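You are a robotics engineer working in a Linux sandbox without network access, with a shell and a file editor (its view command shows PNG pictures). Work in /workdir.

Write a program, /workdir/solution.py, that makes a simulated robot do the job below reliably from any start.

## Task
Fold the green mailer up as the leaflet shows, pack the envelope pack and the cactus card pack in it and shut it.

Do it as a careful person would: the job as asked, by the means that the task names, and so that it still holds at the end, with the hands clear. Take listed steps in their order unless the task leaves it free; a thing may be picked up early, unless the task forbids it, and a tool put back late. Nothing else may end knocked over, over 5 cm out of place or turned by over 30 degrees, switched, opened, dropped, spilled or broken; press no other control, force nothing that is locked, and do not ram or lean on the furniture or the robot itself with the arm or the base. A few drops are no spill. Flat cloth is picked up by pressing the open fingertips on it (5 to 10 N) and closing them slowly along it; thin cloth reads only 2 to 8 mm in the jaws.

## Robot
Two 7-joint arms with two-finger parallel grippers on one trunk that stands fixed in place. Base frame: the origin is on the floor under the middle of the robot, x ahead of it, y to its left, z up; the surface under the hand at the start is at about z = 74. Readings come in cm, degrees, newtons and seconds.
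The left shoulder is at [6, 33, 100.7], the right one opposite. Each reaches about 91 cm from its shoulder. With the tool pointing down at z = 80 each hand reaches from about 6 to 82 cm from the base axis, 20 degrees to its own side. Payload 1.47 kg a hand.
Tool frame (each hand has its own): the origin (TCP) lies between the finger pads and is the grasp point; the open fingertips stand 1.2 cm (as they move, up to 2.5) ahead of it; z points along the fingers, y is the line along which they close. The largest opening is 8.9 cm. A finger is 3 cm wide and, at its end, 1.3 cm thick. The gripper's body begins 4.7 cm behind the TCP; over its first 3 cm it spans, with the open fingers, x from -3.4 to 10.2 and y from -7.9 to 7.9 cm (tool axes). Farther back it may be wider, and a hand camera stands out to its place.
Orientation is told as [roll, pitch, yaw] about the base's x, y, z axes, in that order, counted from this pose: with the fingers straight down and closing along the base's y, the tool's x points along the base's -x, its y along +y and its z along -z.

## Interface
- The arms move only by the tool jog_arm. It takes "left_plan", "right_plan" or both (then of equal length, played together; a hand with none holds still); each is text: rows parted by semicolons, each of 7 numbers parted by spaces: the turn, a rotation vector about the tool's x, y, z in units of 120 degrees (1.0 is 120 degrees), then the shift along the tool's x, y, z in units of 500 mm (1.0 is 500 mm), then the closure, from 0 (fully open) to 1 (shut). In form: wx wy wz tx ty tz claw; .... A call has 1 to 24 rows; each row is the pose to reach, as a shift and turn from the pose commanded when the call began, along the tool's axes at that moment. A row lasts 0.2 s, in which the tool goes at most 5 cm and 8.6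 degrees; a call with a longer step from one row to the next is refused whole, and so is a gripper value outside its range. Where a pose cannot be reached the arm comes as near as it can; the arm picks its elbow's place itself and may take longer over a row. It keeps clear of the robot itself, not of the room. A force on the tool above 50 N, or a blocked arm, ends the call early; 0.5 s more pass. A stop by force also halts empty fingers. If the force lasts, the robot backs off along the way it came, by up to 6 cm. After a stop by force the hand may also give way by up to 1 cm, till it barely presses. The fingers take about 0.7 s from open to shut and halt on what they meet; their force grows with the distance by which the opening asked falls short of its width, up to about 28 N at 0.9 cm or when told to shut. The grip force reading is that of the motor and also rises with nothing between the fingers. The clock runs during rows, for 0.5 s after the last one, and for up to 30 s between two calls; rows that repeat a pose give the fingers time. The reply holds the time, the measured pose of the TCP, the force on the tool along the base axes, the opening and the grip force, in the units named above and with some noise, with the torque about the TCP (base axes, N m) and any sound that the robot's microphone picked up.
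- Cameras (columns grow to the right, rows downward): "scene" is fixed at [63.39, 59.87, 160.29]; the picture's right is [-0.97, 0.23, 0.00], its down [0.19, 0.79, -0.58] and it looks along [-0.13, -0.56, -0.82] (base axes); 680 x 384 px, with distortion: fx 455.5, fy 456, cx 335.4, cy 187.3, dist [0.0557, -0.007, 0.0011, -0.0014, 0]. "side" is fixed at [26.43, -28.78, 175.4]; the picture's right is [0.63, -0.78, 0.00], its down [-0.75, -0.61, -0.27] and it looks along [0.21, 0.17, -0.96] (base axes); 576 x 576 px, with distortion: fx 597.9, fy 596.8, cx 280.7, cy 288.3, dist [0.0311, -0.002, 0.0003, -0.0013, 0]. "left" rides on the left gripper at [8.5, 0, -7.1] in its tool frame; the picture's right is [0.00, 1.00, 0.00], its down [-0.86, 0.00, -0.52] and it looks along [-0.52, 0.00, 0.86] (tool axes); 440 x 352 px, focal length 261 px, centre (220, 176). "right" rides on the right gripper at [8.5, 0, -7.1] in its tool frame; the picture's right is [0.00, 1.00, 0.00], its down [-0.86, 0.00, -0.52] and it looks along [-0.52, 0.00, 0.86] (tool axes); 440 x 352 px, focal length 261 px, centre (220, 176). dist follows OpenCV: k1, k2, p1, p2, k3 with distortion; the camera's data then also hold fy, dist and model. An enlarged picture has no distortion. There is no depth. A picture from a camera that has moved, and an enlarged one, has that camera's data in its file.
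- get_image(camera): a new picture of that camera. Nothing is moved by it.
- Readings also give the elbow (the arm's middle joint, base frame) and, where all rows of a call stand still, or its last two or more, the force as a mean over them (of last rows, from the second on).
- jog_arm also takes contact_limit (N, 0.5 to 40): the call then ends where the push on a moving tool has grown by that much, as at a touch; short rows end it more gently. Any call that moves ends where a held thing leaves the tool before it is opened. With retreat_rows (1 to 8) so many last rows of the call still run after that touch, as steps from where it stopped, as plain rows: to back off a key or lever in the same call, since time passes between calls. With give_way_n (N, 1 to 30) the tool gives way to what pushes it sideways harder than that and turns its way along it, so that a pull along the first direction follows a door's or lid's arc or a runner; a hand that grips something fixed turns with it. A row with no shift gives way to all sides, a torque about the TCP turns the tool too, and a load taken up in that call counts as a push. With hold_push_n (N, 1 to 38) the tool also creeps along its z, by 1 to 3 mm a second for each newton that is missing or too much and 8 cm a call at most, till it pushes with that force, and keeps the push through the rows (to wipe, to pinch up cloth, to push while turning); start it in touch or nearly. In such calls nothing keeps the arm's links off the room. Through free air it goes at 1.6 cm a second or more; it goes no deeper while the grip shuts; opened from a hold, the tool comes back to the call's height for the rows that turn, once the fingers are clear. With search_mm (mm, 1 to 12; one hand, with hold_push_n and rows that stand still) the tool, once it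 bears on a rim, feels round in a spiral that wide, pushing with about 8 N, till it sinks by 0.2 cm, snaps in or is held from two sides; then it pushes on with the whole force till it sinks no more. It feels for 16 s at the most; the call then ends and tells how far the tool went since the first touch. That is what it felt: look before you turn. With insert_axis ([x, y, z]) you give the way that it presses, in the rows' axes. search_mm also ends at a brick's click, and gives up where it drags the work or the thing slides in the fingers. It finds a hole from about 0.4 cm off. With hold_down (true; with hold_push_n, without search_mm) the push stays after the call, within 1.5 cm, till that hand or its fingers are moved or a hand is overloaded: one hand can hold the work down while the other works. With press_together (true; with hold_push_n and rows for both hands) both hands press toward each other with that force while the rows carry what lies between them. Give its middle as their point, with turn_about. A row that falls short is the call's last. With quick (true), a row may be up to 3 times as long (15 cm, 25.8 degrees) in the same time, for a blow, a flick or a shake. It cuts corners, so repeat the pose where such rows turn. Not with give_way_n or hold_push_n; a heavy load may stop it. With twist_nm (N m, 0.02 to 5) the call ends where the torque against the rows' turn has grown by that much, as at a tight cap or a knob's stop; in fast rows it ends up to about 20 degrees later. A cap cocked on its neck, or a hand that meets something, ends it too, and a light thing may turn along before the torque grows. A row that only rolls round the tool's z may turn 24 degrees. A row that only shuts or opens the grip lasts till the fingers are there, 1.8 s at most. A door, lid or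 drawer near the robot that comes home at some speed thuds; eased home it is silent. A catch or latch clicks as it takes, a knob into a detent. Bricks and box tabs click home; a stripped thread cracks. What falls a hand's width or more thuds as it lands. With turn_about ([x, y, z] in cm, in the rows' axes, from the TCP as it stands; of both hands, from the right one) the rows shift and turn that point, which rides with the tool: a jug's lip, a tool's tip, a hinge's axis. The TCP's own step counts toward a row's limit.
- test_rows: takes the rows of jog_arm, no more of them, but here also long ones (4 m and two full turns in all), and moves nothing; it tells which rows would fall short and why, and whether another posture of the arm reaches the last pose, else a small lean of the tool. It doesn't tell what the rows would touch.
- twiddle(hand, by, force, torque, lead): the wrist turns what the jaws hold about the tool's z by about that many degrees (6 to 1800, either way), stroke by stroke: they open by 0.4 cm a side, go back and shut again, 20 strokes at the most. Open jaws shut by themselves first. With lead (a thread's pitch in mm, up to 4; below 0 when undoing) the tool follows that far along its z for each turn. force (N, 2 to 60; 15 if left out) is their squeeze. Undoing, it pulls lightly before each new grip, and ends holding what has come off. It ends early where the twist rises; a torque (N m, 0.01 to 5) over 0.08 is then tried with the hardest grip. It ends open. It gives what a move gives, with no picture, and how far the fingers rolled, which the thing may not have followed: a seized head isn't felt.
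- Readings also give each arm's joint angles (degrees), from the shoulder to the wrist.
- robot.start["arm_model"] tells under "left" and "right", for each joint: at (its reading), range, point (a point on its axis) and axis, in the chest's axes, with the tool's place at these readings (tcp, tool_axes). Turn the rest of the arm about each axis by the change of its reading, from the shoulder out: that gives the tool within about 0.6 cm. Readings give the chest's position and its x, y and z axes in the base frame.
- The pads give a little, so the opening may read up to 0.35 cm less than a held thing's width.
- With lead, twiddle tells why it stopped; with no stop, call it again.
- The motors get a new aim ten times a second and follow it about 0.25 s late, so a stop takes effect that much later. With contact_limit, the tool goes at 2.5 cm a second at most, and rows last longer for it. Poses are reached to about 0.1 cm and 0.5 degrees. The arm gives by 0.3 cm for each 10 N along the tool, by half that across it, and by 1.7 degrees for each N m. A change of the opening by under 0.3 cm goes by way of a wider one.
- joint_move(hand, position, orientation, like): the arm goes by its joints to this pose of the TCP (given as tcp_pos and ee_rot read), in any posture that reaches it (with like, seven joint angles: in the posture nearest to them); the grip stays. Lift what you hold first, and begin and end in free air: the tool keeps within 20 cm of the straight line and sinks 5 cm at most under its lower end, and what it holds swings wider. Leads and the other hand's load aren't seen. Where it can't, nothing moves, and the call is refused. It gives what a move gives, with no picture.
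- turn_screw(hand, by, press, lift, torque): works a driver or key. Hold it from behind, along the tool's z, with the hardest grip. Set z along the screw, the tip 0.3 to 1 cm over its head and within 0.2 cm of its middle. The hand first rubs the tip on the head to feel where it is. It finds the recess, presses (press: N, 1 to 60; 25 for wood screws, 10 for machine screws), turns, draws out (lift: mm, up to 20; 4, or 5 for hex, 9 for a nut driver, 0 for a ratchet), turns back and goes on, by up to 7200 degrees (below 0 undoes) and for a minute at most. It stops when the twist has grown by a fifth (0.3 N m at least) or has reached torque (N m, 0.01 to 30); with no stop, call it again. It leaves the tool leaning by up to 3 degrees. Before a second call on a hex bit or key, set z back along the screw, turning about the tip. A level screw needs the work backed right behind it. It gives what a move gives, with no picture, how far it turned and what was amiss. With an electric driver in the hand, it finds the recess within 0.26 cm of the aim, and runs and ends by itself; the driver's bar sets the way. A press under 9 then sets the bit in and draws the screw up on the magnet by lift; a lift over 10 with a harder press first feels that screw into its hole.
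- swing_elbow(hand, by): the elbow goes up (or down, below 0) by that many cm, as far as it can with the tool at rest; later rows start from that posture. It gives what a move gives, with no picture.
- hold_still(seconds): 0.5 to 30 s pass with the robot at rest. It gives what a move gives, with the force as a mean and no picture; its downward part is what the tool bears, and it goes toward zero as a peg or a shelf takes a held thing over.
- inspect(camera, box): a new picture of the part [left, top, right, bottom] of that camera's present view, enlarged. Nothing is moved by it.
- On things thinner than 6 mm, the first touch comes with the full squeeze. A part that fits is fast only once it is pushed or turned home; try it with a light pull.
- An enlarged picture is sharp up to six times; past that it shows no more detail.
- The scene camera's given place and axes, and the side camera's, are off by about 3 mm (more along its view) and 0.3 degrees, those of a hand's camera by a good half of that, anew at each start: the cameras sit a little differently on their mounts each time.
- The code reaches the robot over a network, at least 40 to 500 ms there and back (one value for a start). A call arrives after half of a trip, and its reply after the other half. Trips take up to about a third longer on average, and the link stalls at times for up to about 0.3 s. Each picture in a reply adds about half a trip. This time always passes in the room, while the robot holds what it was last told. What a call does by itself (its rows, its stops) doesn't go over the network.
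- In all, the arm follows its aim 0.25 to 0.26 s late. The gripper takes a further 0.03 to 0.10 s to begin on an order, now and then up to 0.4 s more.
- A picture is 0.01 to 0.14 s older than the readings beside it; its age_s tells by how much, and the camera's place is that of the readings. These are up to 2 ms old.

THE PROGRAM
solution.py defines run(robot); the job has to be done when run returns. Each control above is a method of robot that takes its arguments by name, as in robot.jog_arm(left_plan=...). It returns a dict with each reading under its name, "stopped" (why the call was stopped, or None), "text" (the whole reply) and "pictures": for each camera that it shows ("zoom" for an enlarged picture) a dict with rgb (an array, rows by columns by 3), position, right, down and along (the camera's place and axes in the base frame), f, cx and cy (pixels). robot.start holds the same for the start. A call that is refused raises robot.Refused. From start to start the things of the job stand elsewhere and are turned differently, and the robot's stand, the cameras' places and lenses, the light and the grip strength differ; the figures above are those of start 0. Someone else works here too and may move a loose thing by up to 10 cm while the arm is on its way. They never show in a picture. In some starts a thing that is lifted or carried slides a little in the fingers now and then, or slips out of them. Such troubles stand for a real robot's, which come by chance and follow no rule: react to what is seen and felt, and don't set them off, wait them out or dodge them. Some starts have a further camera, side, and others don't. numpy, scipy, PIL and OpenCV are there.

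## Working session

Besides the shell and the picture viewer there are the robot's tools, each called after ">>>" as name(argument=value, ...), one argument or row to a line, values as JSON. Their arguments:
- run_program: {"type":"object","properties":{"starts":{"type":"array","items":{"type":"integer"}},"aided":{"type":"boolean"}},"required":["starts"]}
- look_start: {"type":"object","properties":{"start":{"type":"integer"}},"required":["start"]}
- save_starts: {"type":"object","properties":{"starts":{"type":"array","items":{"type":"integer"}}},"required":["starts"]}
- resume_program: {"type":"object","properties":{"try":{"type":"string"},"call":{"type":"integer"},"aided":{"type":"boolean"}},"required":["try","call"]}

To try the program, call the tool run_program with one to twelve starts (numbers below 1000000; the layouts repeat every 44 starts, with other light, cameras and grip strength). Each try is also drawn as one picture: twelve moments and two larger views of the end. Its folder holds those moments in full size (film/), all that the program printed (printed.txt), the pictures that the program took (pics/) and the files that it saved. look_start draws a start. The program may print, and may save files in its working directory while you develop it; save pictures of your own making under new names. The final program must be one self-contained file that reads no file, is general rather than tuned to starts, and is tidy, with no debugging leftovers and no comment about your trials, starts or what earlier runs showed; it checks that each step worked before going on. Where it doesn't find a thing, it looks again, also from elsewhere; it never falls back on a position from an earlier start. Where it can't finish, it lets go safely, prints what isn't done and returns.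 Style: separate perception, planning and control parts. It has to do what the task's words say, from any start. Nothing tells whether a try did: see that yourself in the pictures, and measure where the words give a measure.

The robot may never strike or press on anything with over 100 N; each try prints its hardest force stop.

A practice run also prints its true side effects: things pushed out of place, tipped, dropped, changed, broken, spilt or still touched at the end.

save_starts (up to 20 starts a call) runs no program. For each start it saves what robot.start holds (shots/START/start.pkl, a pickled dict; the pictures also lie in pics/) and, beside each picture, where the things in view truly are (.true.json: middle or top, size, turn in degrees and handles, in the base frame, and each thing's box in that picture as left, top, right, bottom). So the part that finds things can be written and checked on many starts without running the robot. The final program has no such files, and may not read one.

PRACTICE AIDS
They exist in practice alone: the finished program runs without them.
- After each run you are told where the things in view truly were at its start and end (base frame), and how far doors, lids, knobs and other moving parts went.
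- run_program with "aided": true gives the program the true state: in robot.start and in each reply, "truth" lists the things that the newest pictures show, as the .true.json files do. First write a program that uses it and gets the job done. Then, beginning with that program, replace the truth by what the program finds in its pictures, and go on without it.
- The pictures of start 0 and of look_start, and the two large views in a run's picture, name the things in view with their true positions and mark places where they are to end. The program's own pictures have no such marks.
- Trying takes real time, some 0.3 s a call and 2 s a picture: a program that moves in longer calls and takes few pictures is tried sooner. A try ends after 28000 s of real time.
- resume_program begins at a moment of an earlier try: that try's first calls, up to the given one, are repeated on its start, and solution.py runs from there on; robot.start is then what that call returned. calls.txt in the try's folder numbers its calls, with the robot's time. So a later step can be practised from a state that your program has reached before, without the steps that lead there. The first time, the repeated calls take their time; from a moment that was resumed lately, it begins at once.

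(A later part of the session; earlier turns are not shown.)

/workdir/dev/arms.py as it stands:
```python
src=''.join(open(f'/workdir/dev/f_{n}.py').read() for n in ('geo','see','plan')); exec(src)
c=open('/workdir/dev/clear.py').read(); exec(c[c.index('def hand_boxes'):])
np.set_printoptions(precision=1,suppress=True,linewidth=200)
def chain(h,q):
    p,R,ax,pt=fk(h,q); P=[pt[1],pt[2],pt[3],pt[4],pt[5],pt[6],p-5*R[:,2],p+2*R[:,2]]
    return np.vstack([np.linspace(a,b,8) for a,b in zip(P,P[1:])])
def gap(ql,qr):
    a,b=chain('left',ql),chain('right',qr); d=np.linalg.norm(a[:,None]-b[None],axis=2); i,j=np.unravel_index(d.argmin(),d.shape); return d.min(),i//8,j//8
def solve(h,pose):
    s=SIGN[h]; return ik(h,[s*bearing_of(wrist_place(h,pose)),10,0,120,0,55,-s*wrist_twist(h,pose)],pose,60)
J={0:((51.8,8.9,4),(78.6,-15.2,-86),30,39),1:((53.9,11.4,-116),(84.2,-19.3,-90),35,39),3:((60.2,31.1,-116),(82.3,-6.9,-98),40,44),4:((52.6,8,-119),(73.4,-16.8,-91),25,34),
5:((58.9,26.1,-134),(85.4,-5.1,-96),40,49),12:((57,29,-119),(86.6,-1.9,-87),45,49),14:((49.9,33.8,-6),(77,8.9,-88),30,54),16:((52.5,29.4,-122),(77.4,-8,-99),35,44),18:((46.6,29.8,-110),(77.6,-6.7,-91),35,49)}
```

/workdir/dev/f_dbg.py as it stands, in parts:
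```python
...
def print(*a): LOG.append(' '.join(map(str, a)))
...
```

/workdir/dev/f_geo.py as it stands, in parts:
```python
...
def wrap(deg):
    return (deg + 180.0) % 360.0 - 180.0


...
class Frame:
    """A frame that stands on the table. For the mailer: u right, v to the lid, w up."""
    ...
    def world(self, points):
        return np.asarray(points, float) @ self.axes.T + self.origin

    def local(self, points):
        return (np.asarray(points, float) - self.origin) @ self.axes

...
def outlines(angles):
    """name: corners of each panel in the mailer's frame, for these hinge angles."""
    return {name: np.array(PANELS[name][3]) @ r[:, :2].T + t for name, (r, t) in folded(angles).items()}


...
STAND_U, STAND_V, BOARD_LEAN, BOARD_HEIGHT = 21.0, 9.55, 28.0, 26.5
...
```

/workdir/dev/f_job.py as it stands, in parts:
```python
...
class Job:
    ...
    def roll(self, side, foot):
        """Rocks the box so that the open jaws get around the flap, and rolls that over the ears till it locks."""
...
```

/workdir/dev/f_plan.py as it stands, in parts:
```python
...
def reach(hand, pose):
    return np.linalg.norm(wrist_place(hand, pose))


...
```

```bash
cd /workdir
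cat > dev/cyc.py <<'E'
import re,sys
exec(open('/workdir/dev/pz.py').read().split("def truth")[0])
def chord(box,stand):
    pts=[]
    for n,f in outlines({}).items():
        l=stand.local(box.world(f)); us=[]
        for a,b in zip(l,np.roll(l,1,axis=0)):
            if (a[1]+STAND_V)*(b[1]+STAND_V)<0: us.append(a[0]+(b[0]-a[0])*(-STAND_V-a[1])/(b[1]-a[1])+21)
        if us and max(us)>0: pts.append('%s %.1f-%.1f'%(''.join(w[0] for w in n.split()) if ' ' in n else n,max(0,min(us)),max(us)))
    return ','.join(pts)
L=open(sys.argv[1]).read().split('\n'); n=0; box=None; act=''; t=0; Fs=[]; t0=0
for l in L:
    m=re.search(r'GM\(([-\d.]+),([-\d.]+),[-\d.]+\|(-?\d+)',l)
    if m: box=Frame(*map(float,m.groups()))
    m=re.match(r'\d+ (\d+)s (\w+)',l)
    if m:
        t=int(m.group(1))
        if m.group(2) in('slide','push_stan','pull_out','free_blan'): act=m.group(2)[:5]
        f=re.search(r'R\([^)]*\)w[\d.]+F\(([-\d]+),([-\d]+),([-\d]+)',l)
        if f and act!='slide': Fs.append(math.hypot(int(f.group(1)),int(f.group(2))))
    if l.startswith('!!!!'): print('   ',l[-110:])
    m=re.search(r'\* stand \S+ ([-\d.]+),([-\d.]+)\|(-?\d+)',l)
    if m and box:
        st=Frame(*map(float,m.groups())); E=st.world((-21,-STAND_V,0)); e=box.local(E)
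        print('%4d %-5s F%2.0f stand %.1f,%.1f|%.0f E %.1f,%.1f box|%.0f rel %.0f E@box %.1f,%.1f'%(t,act,np.median(Fs) if Fs else 0,*st.origin[:2],st.yaw,*E[:2],box.yaw,wrap(box.yaw-st.yaw),*e[:2]),chord(box,st)); act=''; Fs=[]; n+=1
        if n>=int(sys.argv[2]): break
E
for s in 3 16 12 4; do echo == $s; python3 dev/cyc.py runs/048_start$s/log.txt 12; done; echo == 047_1;  python3 dev/cyc.py runs/047_start1/log.txt 8; echo == 047_0;  python3 dev/cyc.py runs/047_start0/log.txt 6
```

```text
== 3
   4       F 0 stand 82.4,-6.5|-98 E 75.9,15.6 box|-116 rel -18 E@box 7.2,20.8 lid 0.0-1.1,rw 1.1-3.7
  58       F 0 stand 82.2,-7.1|-98 E 75.7,15.0 box|-122 rel -24 E@box 7.6,20.5 lid 0.0-0.8,rw 0.8-3.6
  84 slide F 0 stand 77.2,-1.6|-98 E 70.7,20.5 box|-121 rel -23 E@box 7.7,20.2 lid 0.0-0.6,rw 0.6-4.0
 198 push_ F22 stand 83.7,-1.8|-88 E 73.4,18.9 box|-128 rel -40 E@box 7.4,20.4 lid 0.0-1.2,rw 1.2-3.1
 217 slide F 0 stand 77.5,-3.6|-98 E 71.0,18.5 box|-140 rel -42 E@box 7.0,19.9 lid 0.0-1.7,rw 1.7-3.6
 238 slide F 0 stand 76.3,-2.5|-100 E 70.5,19.8 box|-145 rel -45 E@box 7.2,19.6 lid 0.0-1.5,rw 1.5-3.8
 333 push_ F22 stand 81.9,-3.8|-93 E 73.5,17.7 box|-153 rel -60 E@box 7.5,20.2 lid 0.0-1.5,rw 1.5-2.8
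 359 slide F 0 stand 75.6,-3.7|-101 E 70.2,18.7 box|-165 rel -64 E@box 7.8,19.5 lid 0.0-1.1,rw 1.1-3.3
     passed its limit at 50 N (the readings are from after the stop); the commanded pose is now the measured one')
 383 push_ F 1 stand 75.8,-3.9|-102 E 70.8,18.6 box|-168 rel -66 E@box 7.9,19.4 lid 0.0-1.0,rw 1.0-3.4
    N (the readings are from after the stop) (hand on the other arm); the commanded pose is now the measured one')
 424 push_ F 4 stand 75.6,-3.9|-102 E 70.6,18.6 box|-165 rel -63 E@box 8.6,18.9 rw 0.0-3.7
    N (the readings are from after the stop) (hand on the other arm); the commanded pose is now the measured one')
 450 push_ F 0 stand 75.7,-3.7|-102 E 70.7,18.8 box|-162 rel -60 E@box 8.4,18.6 rw 0.0-4.0
    N (the readings are from after the stop) (hand on the other arm); the commanded pose is now the measured one')
== 16
   4       F 0 stand 77.8,-7.9|-99 E 71.7,14.3 box|-122 rel -23 E@box 2.9,24.2 tuck 0.0-5.3
  52       F 2 stand 77.8,-8.0|-99 E 71.7,14.2 box|-125 rel -26 E@box 2.8,23.8 tuck 0.0-5.5
  78 slide F 0 stand 73.6,-2.7|-97 E 66.7,19.3 box|-125 rel -28 E@box 2.5,23.3 lid 0.0-0.1,tuck 0.1-6.1
 220 push_ F23 stand 76.1,-4.9|-99 E 70.0,17.3 box|-125 rel -26 E@box 3.0,24.5 tuck 0.0-5.3
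 238 slide F 0 stand 74.5,-3.8|-96 E 67.2,18.1 box|-123 rel -27 E@box 2.3,24.5 tuck 0.0-6.0
 265 slide F 0 stand 72.7,-5.5|-97 E 65.8,16.5 box|-129 rel -32 E@box 2.9,23.7 tuck 0.0-5.8
 416 push_ F23 stand 75.5,-7.1|-102 E 70.5,15.4 box|-134 rel -32 E@box 2.3,25.2 tuck 0.0-5.7
 435 slide F 0 stand 72.7,-3.6|-98 E 66.2,18.5 box|-131 rel -33 E@box 2.7,24.8 tuck 0.0-5.6
 573 push_ F23 stand 75.2,-6.1|-102 E 70.2,16.4 box|-134 rel -32 E@box 1.9,26.3 tuck 0.0-4.5
 589 slide F 0 stand 73.6,-4.5|-99 E 67.5,17.7 box|-132 rel -33 E@box 1.9,26.2 tuck 0.0-4.7
 607 slide F 0 stand 73.5,-4.1|-99 E 67.4,18.1 box|-133 rel -34 E@box 1.8,25.6 tuck 0.0-5.4
 625 slide F 0 stand 73.6,-4.1|-99 E 67.5,18.1 box|-134 rel -35 E@box 1.9,25.7 tuck 0.0-5.3
== 12
   4       F 0 stand 86.7,-1.9|-87 E 76.1,18.6 box|-119 rel -32 E@box -0.1,21.7 lid 0.0-3.1,tuck 3.1-9.4
  78       F 0 stand 86.7,-2.2|-87 E 76.1,18.3 box|-119 rel -32 E@box 0.1,21.9 lid 0.0-2.8,tuck 2.8-9.1
 107 slide F 0 stand 81.1,2.6|-86 E 70.1,22.9 box|-117 rel -31 E@box 0.0,22.0 lid 0.0-2.6,tuck 2.6-9.1
 414 push_ F26 stand 85.3,2.1|-85 E 74.0,22.2 box|-117 rel -32 E@box -0.4,23.8 tuck 0.0-8.7
 442 slide F 0 stand 83.2,3.9|-83 E 71.2,23.6 box|-115 rel -32 E@box -1.0,23.8 tuck 0.0-9.0
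 462 slide F 0 stand 80.6,1.5|-87 E 70.0,22.0 box|-119 rel -32 E@box -1.0,23.4 tuck 0.0-9.3
 582 push_ F23 stand 85.9,0.3|-86 E 74.9,20.6 box|-119 rel -33 E@box -1.2,26.4 tuck 0.0-4.3
 611 slide F 0 stand 83.3,1.3|-86 E 72.3,21.6 box|-119 rel -33 E@box -0.9,26.3 tuck 0.0-4.6
 630 slide F 0 stand 82.3,0.2|-87 E 71.7,20.7 box|-122 rel -35 E@box -0.9,26.0 tuck 0.0-4.9
 701 push_ F22 stand 85.7,-0.1|-86 E 74.7,20.2 box|-122 rel -36 E@box -1.5,27.4 tuck 0.0-2.4
 726 slide F 0 stand 83.3,1.1|-88 E 73.0,21.8 box|-125 rel -37 E@box -1.4,26.7 tuck 0.0-3.4
 744 slide F 0 stand 83.0,1.3|-88 E 72.7,22.0 box|-126 rel -38 E@box -1.2,26.4 tuck 0.0-3.9
== 4
   4       F 0 stand 73.1,-16.7|-91 E 63.9,4.5 box|-119 rel -28 E@box -2.4,11.6 back 0.0-0.5,lid 0.5-12.1,rw 12.1-18.0
  52       F 1 stand 73.2,-16.9|-91 E 64.0,4.3 box|-119 rel -28 E@box -2.3,11.8 back 0.0-0.1,lid 0.1-11.9,rw 11.9-17.8
  78 slide F 0 stand 65.2,-13.3|-95 E 57.5,8.5 box|-123 rel -28 E@box -2.4,11.8 back 0.0-0.0,lid 0.0-12.0,rw 12.0-18.0
 707 push_ F27 stand 70.7,-14.0|-91 E 61.5,7.2 box|-121 rel -30 E@box -2.6,13.6 lid 0.0-12.5,rw 12.5-16.2
 737 slide F 0 stand 70.0,-13.5|-89 E 60.1,7.3 box|-119 rel -30 E@box -2.4,13.7 lid 0.0-12.3,rw 12.3-16.0
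 755 slide F 0 stand 69.7,-13.4|-89 E 59.8,7.4 box|-119 rel -30 E@box -2.8,13.8 lid 0.0-12.7,rw 12.7-16.1
 775 slide F 0 stand 69.7,-13.4|-88 E 59.4,7.3 box|-119 rel -31 E@box -2.4,13.5 lid 0.0-12.5,rw 12.5-16.0
 792 slide F 0 stand 69.5,-13.3|-88 E 59.2,7.4 box|-118 rel -30 E@box -2.6,13.7 lid 0.0-12.5,rw 12.5-16.1
 812 slide F 0 stand 69.5,-14.5|-87 E 58.9,6.0 box|-117 rel -30 E@box -2.3,13.7 lid 0.0-12.2,rw 12.2-16.0
 832 slide F 0 stand 67.5,-16.2|-91 E 58.3,5.0 box|-121 rel -30 E@box -2.9,13.9 lid 0.0-12.8,rw 12.8-15.9
    796 < go:799 < fly:852 < push_stand:1173 < lay_out_blank:1141 Failed('the left arm was stopped: out of reach')
 854 push_ F 0 stand 67.5,-16.3|-91 E 58.3,4.9 box|-121 rel -30 E@box -2.8,14.0 lid 0.0-12.7,rw 12.7-15.8
    796 < go:799 < fly:852 < push_stand:1173 < lay_out_blank:1141 Failed('the left arm was stopped: out of reach')
 889 push_ F 0 stand 67.6,-16.3|-91 E 58.4,4.9 box|-121 rel -30 E@box -2.8,14.1 lid 0.0-12.8,rw 12.8-15.7
== 047_1
   4       F 0 stand 84.1,-19.3|-90 E 74.5,1.7 box|-116 rel -26 E@box -0.3,22.8 lid 0.0-1.2,tuck 1.2-9.1
  51       F 0 stand 84.1,-19.0|-90 E 74.5,2.0 box|-116 rel -26 E@box -0.6,22.7 lid 0.0-1.5,tuck 1.5-9.4
  82 slide F 0 stand 77.5,-14.6|-83 E 65.5,5.1 box|-109 rel -26 E@box -0.2,22.5 lid 0.0-1.9,tuck 1.9-8.9
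 378 push_ F20 stand 83.4,-16.5|-87 E 72.8,4.0 box|-110 rel -23 E@box -0.6,24.4 tuck 0.0-8.7
 410 slide F 0 stand 77.6,-13.4|-82 E 65.2,6.1 box|-106 rel -24 E@box -0.7,24.3 tuck 0.0-8.8
 618 push_ F18 stand 83.8,-17.6|-87 E 73.2,2.9 box|-108 rel -21 E@box -0.5,27.6 tuck 0.0-3.3
 650 slide F 0 stand 79.8,-15.8|-84 E 68.1,4.1 box|-107 rel -23 E@box -0.5,27.1 tuck 0.0-4.1
 788 push_ F18 stand 84.2,-17.4|-88 E 73.9,3.3 box|-108 rel -20 E@box -1.8,30.7 
== 047_0
   4       F 0 stand 78.6,-15.0|-87 E 68.0,5.5 box|4 rel 91 E@box 15.9,-4.5 ri 0.0-1.1
  52       F 0 stand 78.8,-15.0|-86 E 67.8,5.3 box|4 rel 90 E@box 15.7,-4.7 ri 0.0-0.9
  79 slide F 0 stand 74.2,-11.8|-82 E 61.8,7.7 box|6 rel 88 E@box 15.3,-4.5 rt 0.0-1.2
 180 push_ F19 stand 78.4,-12.7|-84 E 66.7,7.2 box|7 rel 91 E@box 19.9,-5.8 
 211 slide F 0 stand 78.3,-12.7|-84 E 66.6,7.2 box|6 rel 90 E@box 24.7,-7.3 
 230 slide F 0 stand 78.1,-12.6|-84 E 66.4,7.3 box|0 rel 84 E@box 26.2,-9.5 
```

```bash
cd /workdir && cat > dev/slip.py <<'E'
import re,sys,math,numpy as np
for f in sys.argv[1:]:
    seg=[]; n=0
    for l in open(f).read().split('\n')+['* stand']:
        m=re.match(r'\d+ (\d+)s (?:push_stan|free_blan|work_loos)\S* L\(([-\d.]+),([-\d.]+),[-\d.]+\)w[\d.]+F\(([-\d]+),([-\d]+),([-\d]+)\) R\(([-\d.]+),([-\d.]+),[-\d.]+\)w[\d.]+F\(([-\d]+),([-\d]+),([-\d]+)',l)
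        if m:
            v=list(map(float,m.groups()))
            if math.hypot(v[8],v[9])>16: seg.append(v)
        if '* stand' in l:
            if len(seg)>8 and n<6:
                a=np.array(seg); T=(a[-1,0]-a[2,0])/60; k=lambda c:np.polyfit(a[2:,0]/60,a[2:,c],1)[0]; n+=1
                print(f[5:16],'%.1f min hold(%.1f,%.1f) Fl %.0f N %.0f Fr %.0f/%.0f slip (%.2f,%.2f)/min creep (%.2f,%.2f)/min'%(T,a[0,1],a[0,2],np.hypot(a[:,3],a[:,4]).mean(),a[:,5].mean(),np.hypot(a[:,8],a[:,9]).mean(),a[:,10].mean(),k(1),k(2),k(6),k(7)))
            seg=[]
E
python3 dev/slip.py runs/047_start{0,1}/log.txt runs/048_start{3,4,12,14,16}/log.txt
```

```text
047_start0/ 0.7 min hold(-9.7,3.0) Fl 9 N 20 Fr 20/7 slip (-0.00,-0.07)/min creep (1.58,-0.38)/min
047_start1/ 4.1 min hold(9.1,-1.6) Fl 9 N 18 Fr 20/9 slip (0.46,-1.27)/min creep (0.40,0.67)/min
047_start1/ 2.7 min hold(7.7,-1.2) Fl 9 N 20 Fr 19/7 slip (0.14,-1.27)/min creep (-0.00,1.26)/min
047_start1/ 1.2 min hold(7.2,1.8) Fl 9 N 19 Fr 19/8 slip (0.28,-0.85)/min creep (-0.10,0.63)/min
048_start3/ 1.0 min hold(11.7,-6.1) Fl 12 N 33 Fr 23/7 slip (0.21,-0.87)/min creep (-0.05,1.33)/min
048_start3/ 0.7 min hold(20.1,-1.9) Fl 11 N 32 Fr 23/9 slip (1.13,-0.87)/min creep (-0.10,1.69)/min
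048_start4/ 9.8 min hold(11.1,-8.2) Fl 14 N 33 Fr 27/12 slip (-0.01,-0.08)/min creep (0.04,0.30)/min
048_start12 4.4 min hold(12.2,3.6) Fl 13 N 33 Fr 26/9 slip (0.02,-0.05)/min creep (-0.09,0.41)/min
048_start12 1.2 min hold(9.3,4.4) Fl 10 N 33 Fr 24/9 slip (0.10,0.01)/min creep (-0.55,2.17)/min
048_start12 0.5 min hold(7.3,3.9) Fl 8 N 33 Fr 23/8 slip (0.00,-0.20)/min creep (-0.38,2.07)/min
048_start12 1.0 min hold(12.5,7.8) Fl 9 N 33 Fr 24/8 slip (0.16,-0.01)/min creep (-0.97,1.52)/min
048_start12 1.1 min hold(9.8,15.1) Fl 11 N 32 Fr 24/8 slip (0.43,-0.16)/min creep (-1.10,1.42)/min
048_start12 1.1 min hold(10.6,16.2) Fl 10 N 32 Fr 24/8 slip (0.27,-0.24)/min creep (-1.03,1.27)/min
048_start14 0.8 min hold(-9.3,-7.0) Fl 10 N 33 Fr 23/7 slip (-0.38,-0.63)/min creep (1.71,0.33)/min
048_start14 0.7 min hold(-8.5,-4.1) Fl 6 N 34 Fr 22/9 slip (-1.19,0.14)/min creep (1.29,-0.41)/min
048_start14 0.8 min hold(-8.5,-5.0) Fl 8 N 33 Fr 22/7 slip (-1.09,-1.05)/min creep (0.88,0.00)/min
048_start14 0.5 min hold(-8.8,-5.8) Fl 9 N 33 Fr 23/6 slip (-1.07,-1.10)/min creep (1.18,0.23)/min
048_start14 0.7 min hold(-8.7,-7.6) Fl 9 N 33 Fr 22/6 slip (-0.14,-0.22)/min creep (1.39,0.12)/min
048_start14 0.7 min hold(-8.6,-6.2) Fl 8 N 33 Fr 22/6 slip (-0.59,-0.52)/min creep (1.39,0.33)/min
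048_start16 1.5 min hold(14.9,-0.4) Fl 12 N 33 Fr 23/6 slip (0.28,-0.16)/min creep (-0.46,0.94)/min
048_start16 1.8 min hold(16.6,0.7) Fl 12 N 33 Fr 23/7 slip (0.28,-0.07)/min creep (-0.77,1.15)/min
048_start16 1.4 min hold(15.3,1.6) Fl 13 N 33 Fr 23/7 slip (0.24,-0.45)/min creep (-0.47,1.23)/min
048_start16 1.3 min hold(16.9,2.8) Fl 12 N 33 Fr 24/7 slip (0.24,-0.23)/min creep (-0.97,1.62)/min
048_start16 1.2 min hold(19.3,3.8) Fl 9 N 33 Fr 24/7 slip (0.07,-0.12)/min creep (-1.14,1.82)/min
048_start16 1.4 min hold(10.6,17.2) Fl 10 N 33 Fr 23/7 slip (0.51,-0.48)/min creep (-0.88,1.14)/min
```

```bash
cd /workdir && sed -n '/def hand_boxes/,/^def [a-z]*(/p' dev/clear.py | head -30; ls v | tr '\n' ' ' | head -c 1500; python3 - <<'E'
from PIL import Image
import glob
fs=sorted(glob.glob('/workdir/runs/049_start4/film/*.png')); print(fs[-3:], Image.open(fs[-1]).size)
E
```

```text
def hand_boxes(opening):
    a,h=tip_ahead(opening),opening/2
    B={}
    for s,n in ((1,'+'),(-1,'-')):
        for name,x,y0,y1,z0,z1 in (('pad',1.5,h,h+.65,a-.9,a),('finger',1.5,h,h+1.25,a-4,a-.9),('joint',1.5,h+.2,h+2,a-5.2,a-4),
                              ('link',1.5,h+.6,h+3.3,a-6.6,a-5.2),('knuckle',.7,5,8.3,-8.6,-4.3)):
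            B[name+n]=((-x,min(s*y0,s*y1),z0),(x,max(s*y0,s*y1),z1))
    B['body']=((-3.4,-5,-12),(3.4,5,-4.7))
    B['camera']=((7,-2.3,-10.1),(10.3,2.3,-6.2))
    B['stalk']=((3.4,-1,-12),(7,1,-9))
    B['backbox']=((-5.7,-1.8,-12),(-3.4,1.8,-7.9))
    B['wrist']=((-4.5,-4.5,-28),(4.5,4.5,-12))
    return B
def poly_points(P,step=.3):
    """points on a planar polygon"""
    e1=P[1]-P[0]; e1/=np.linalg.norm(e1); n=np.zeros(3)
    for i in range(len(P)): n+=np.cross(P[i],P[(i+1)%len(P)])
    n/=np.linalg.norm(n); e2=np.cross(n,e1)
    q=np.c_[(P-P[0])@e1,(P-P[0])@e2].astype(np.float32)
    g=np.stack(np.meshgrid(np.arange(q[:,0].min(),q[:,0].max(),step*2),np.arange(q[:,1].min(),q[:,1].max(),step*2)),-1).reshape(-1,2)
    g=np.array([p for p in g if cv2.pointPolygonTest(q,(float(p[0]),float(p[1])),False)>=0]).reshape(-1,2)
    pts=[P[0]+g[:,:1]*e1+g[:,1:]*e2]
    for i in range(len(P)):
        a,b=P[i],P[(i+1)%len(P)]; k=max(2,int(np.linalg.norm(b-a)/step)); pts.append(np.linspace(a,b,k))
    return np.vstack(pts)
FLAT={n:poly_points(np.c_[np.array(p[3],float),np.zeros(len(p[3]))]) for n,p in PANELS.items()}
def panel_points(angles):
    return {n:FLAT[n]@r.T+t for n,(r,t) in folded(angles).items()}
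def box_dist(pts,lo,hi):
    lo,hi=np.array(lo),np.array(hi); d=np.abs(pts-(lo+hi)/2)-(hi-lo)/2
a.png b.png pinched.png pz.png ['/workdir/runs/049_start4/film/09_445s.png', '/workdir/runs/049_start4/film/10_623s.png', '/workdir/runs/049_start4/film/11_700s.png'] (640, 400)
```

```bash
cd /workdir && ls && ls dev && wc -l dev/f_*.py && cat b.sh
```

```text
b.sh
dev
lg.sh
mk.sh
pics
runs
sheet.py
shots
solution.py
start0
v
zs.py
arm_model.txt
arms.py
clear.py
ctl.py
cyc.py
dbg.py
e1.py
e10.py
e11.py
e12.py
e13.py
e14.py
e15.py
e16.py
e17.py
e18.py
e19.py
e2.py
e3.py
e4.py
e5.py
e6.py
e7.py
e8.py
e9.py
extra.py
f_ctl.py
f_dbg.py
f_geo.py
f_job.py
f_plan.py
f_see.py
geo.py
lay.py
lib0.py
lib1.py
mock.py
old_job_048.py
old_plan_048.py
plan.py
pz.py
pz2.py
quiet.py
slip.py
st.py
vis.py
walls.py
  194 dev/f_ctl.py
  112 dev/f_dbg.py
  185 dev/f_geo.py
  514 dev/f_job.py
  346 dev/f_plan.py
  204 dev/f_see.py
 1555 total
#!/bin/bash
# ./b.sh [last] [run_dir first] -> dev build (optionally resuming);  ./b.sh final -> clean build
cd /workdir; cat dev/f_geo.py dev/f_see.py dev/f_plan.py dev/f_ctl.py dev/f_job.py > solution.py
if [ "$1" != final ]; then cat dev/f_dbg.py >> solution.py; echo "OPT['last']=${1:-99}" >> solution.py
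 if [ -n "$2" ]; then echo "OPT['first']=$3; OPT['state']=$(cat runs/$2/state$3.txt)" >> solution.py; grep -o "'call': [0-9]*" runs/$2/state$3.txt; fi
 [ -f dev/extra.py ] && cat dev/extra.py >> solution.py
fi
python3 -c "exec(open('solution.py').read())"; python3 -m pyflakes solution.py 2>/dev/null | head; wc -l solution.py
```

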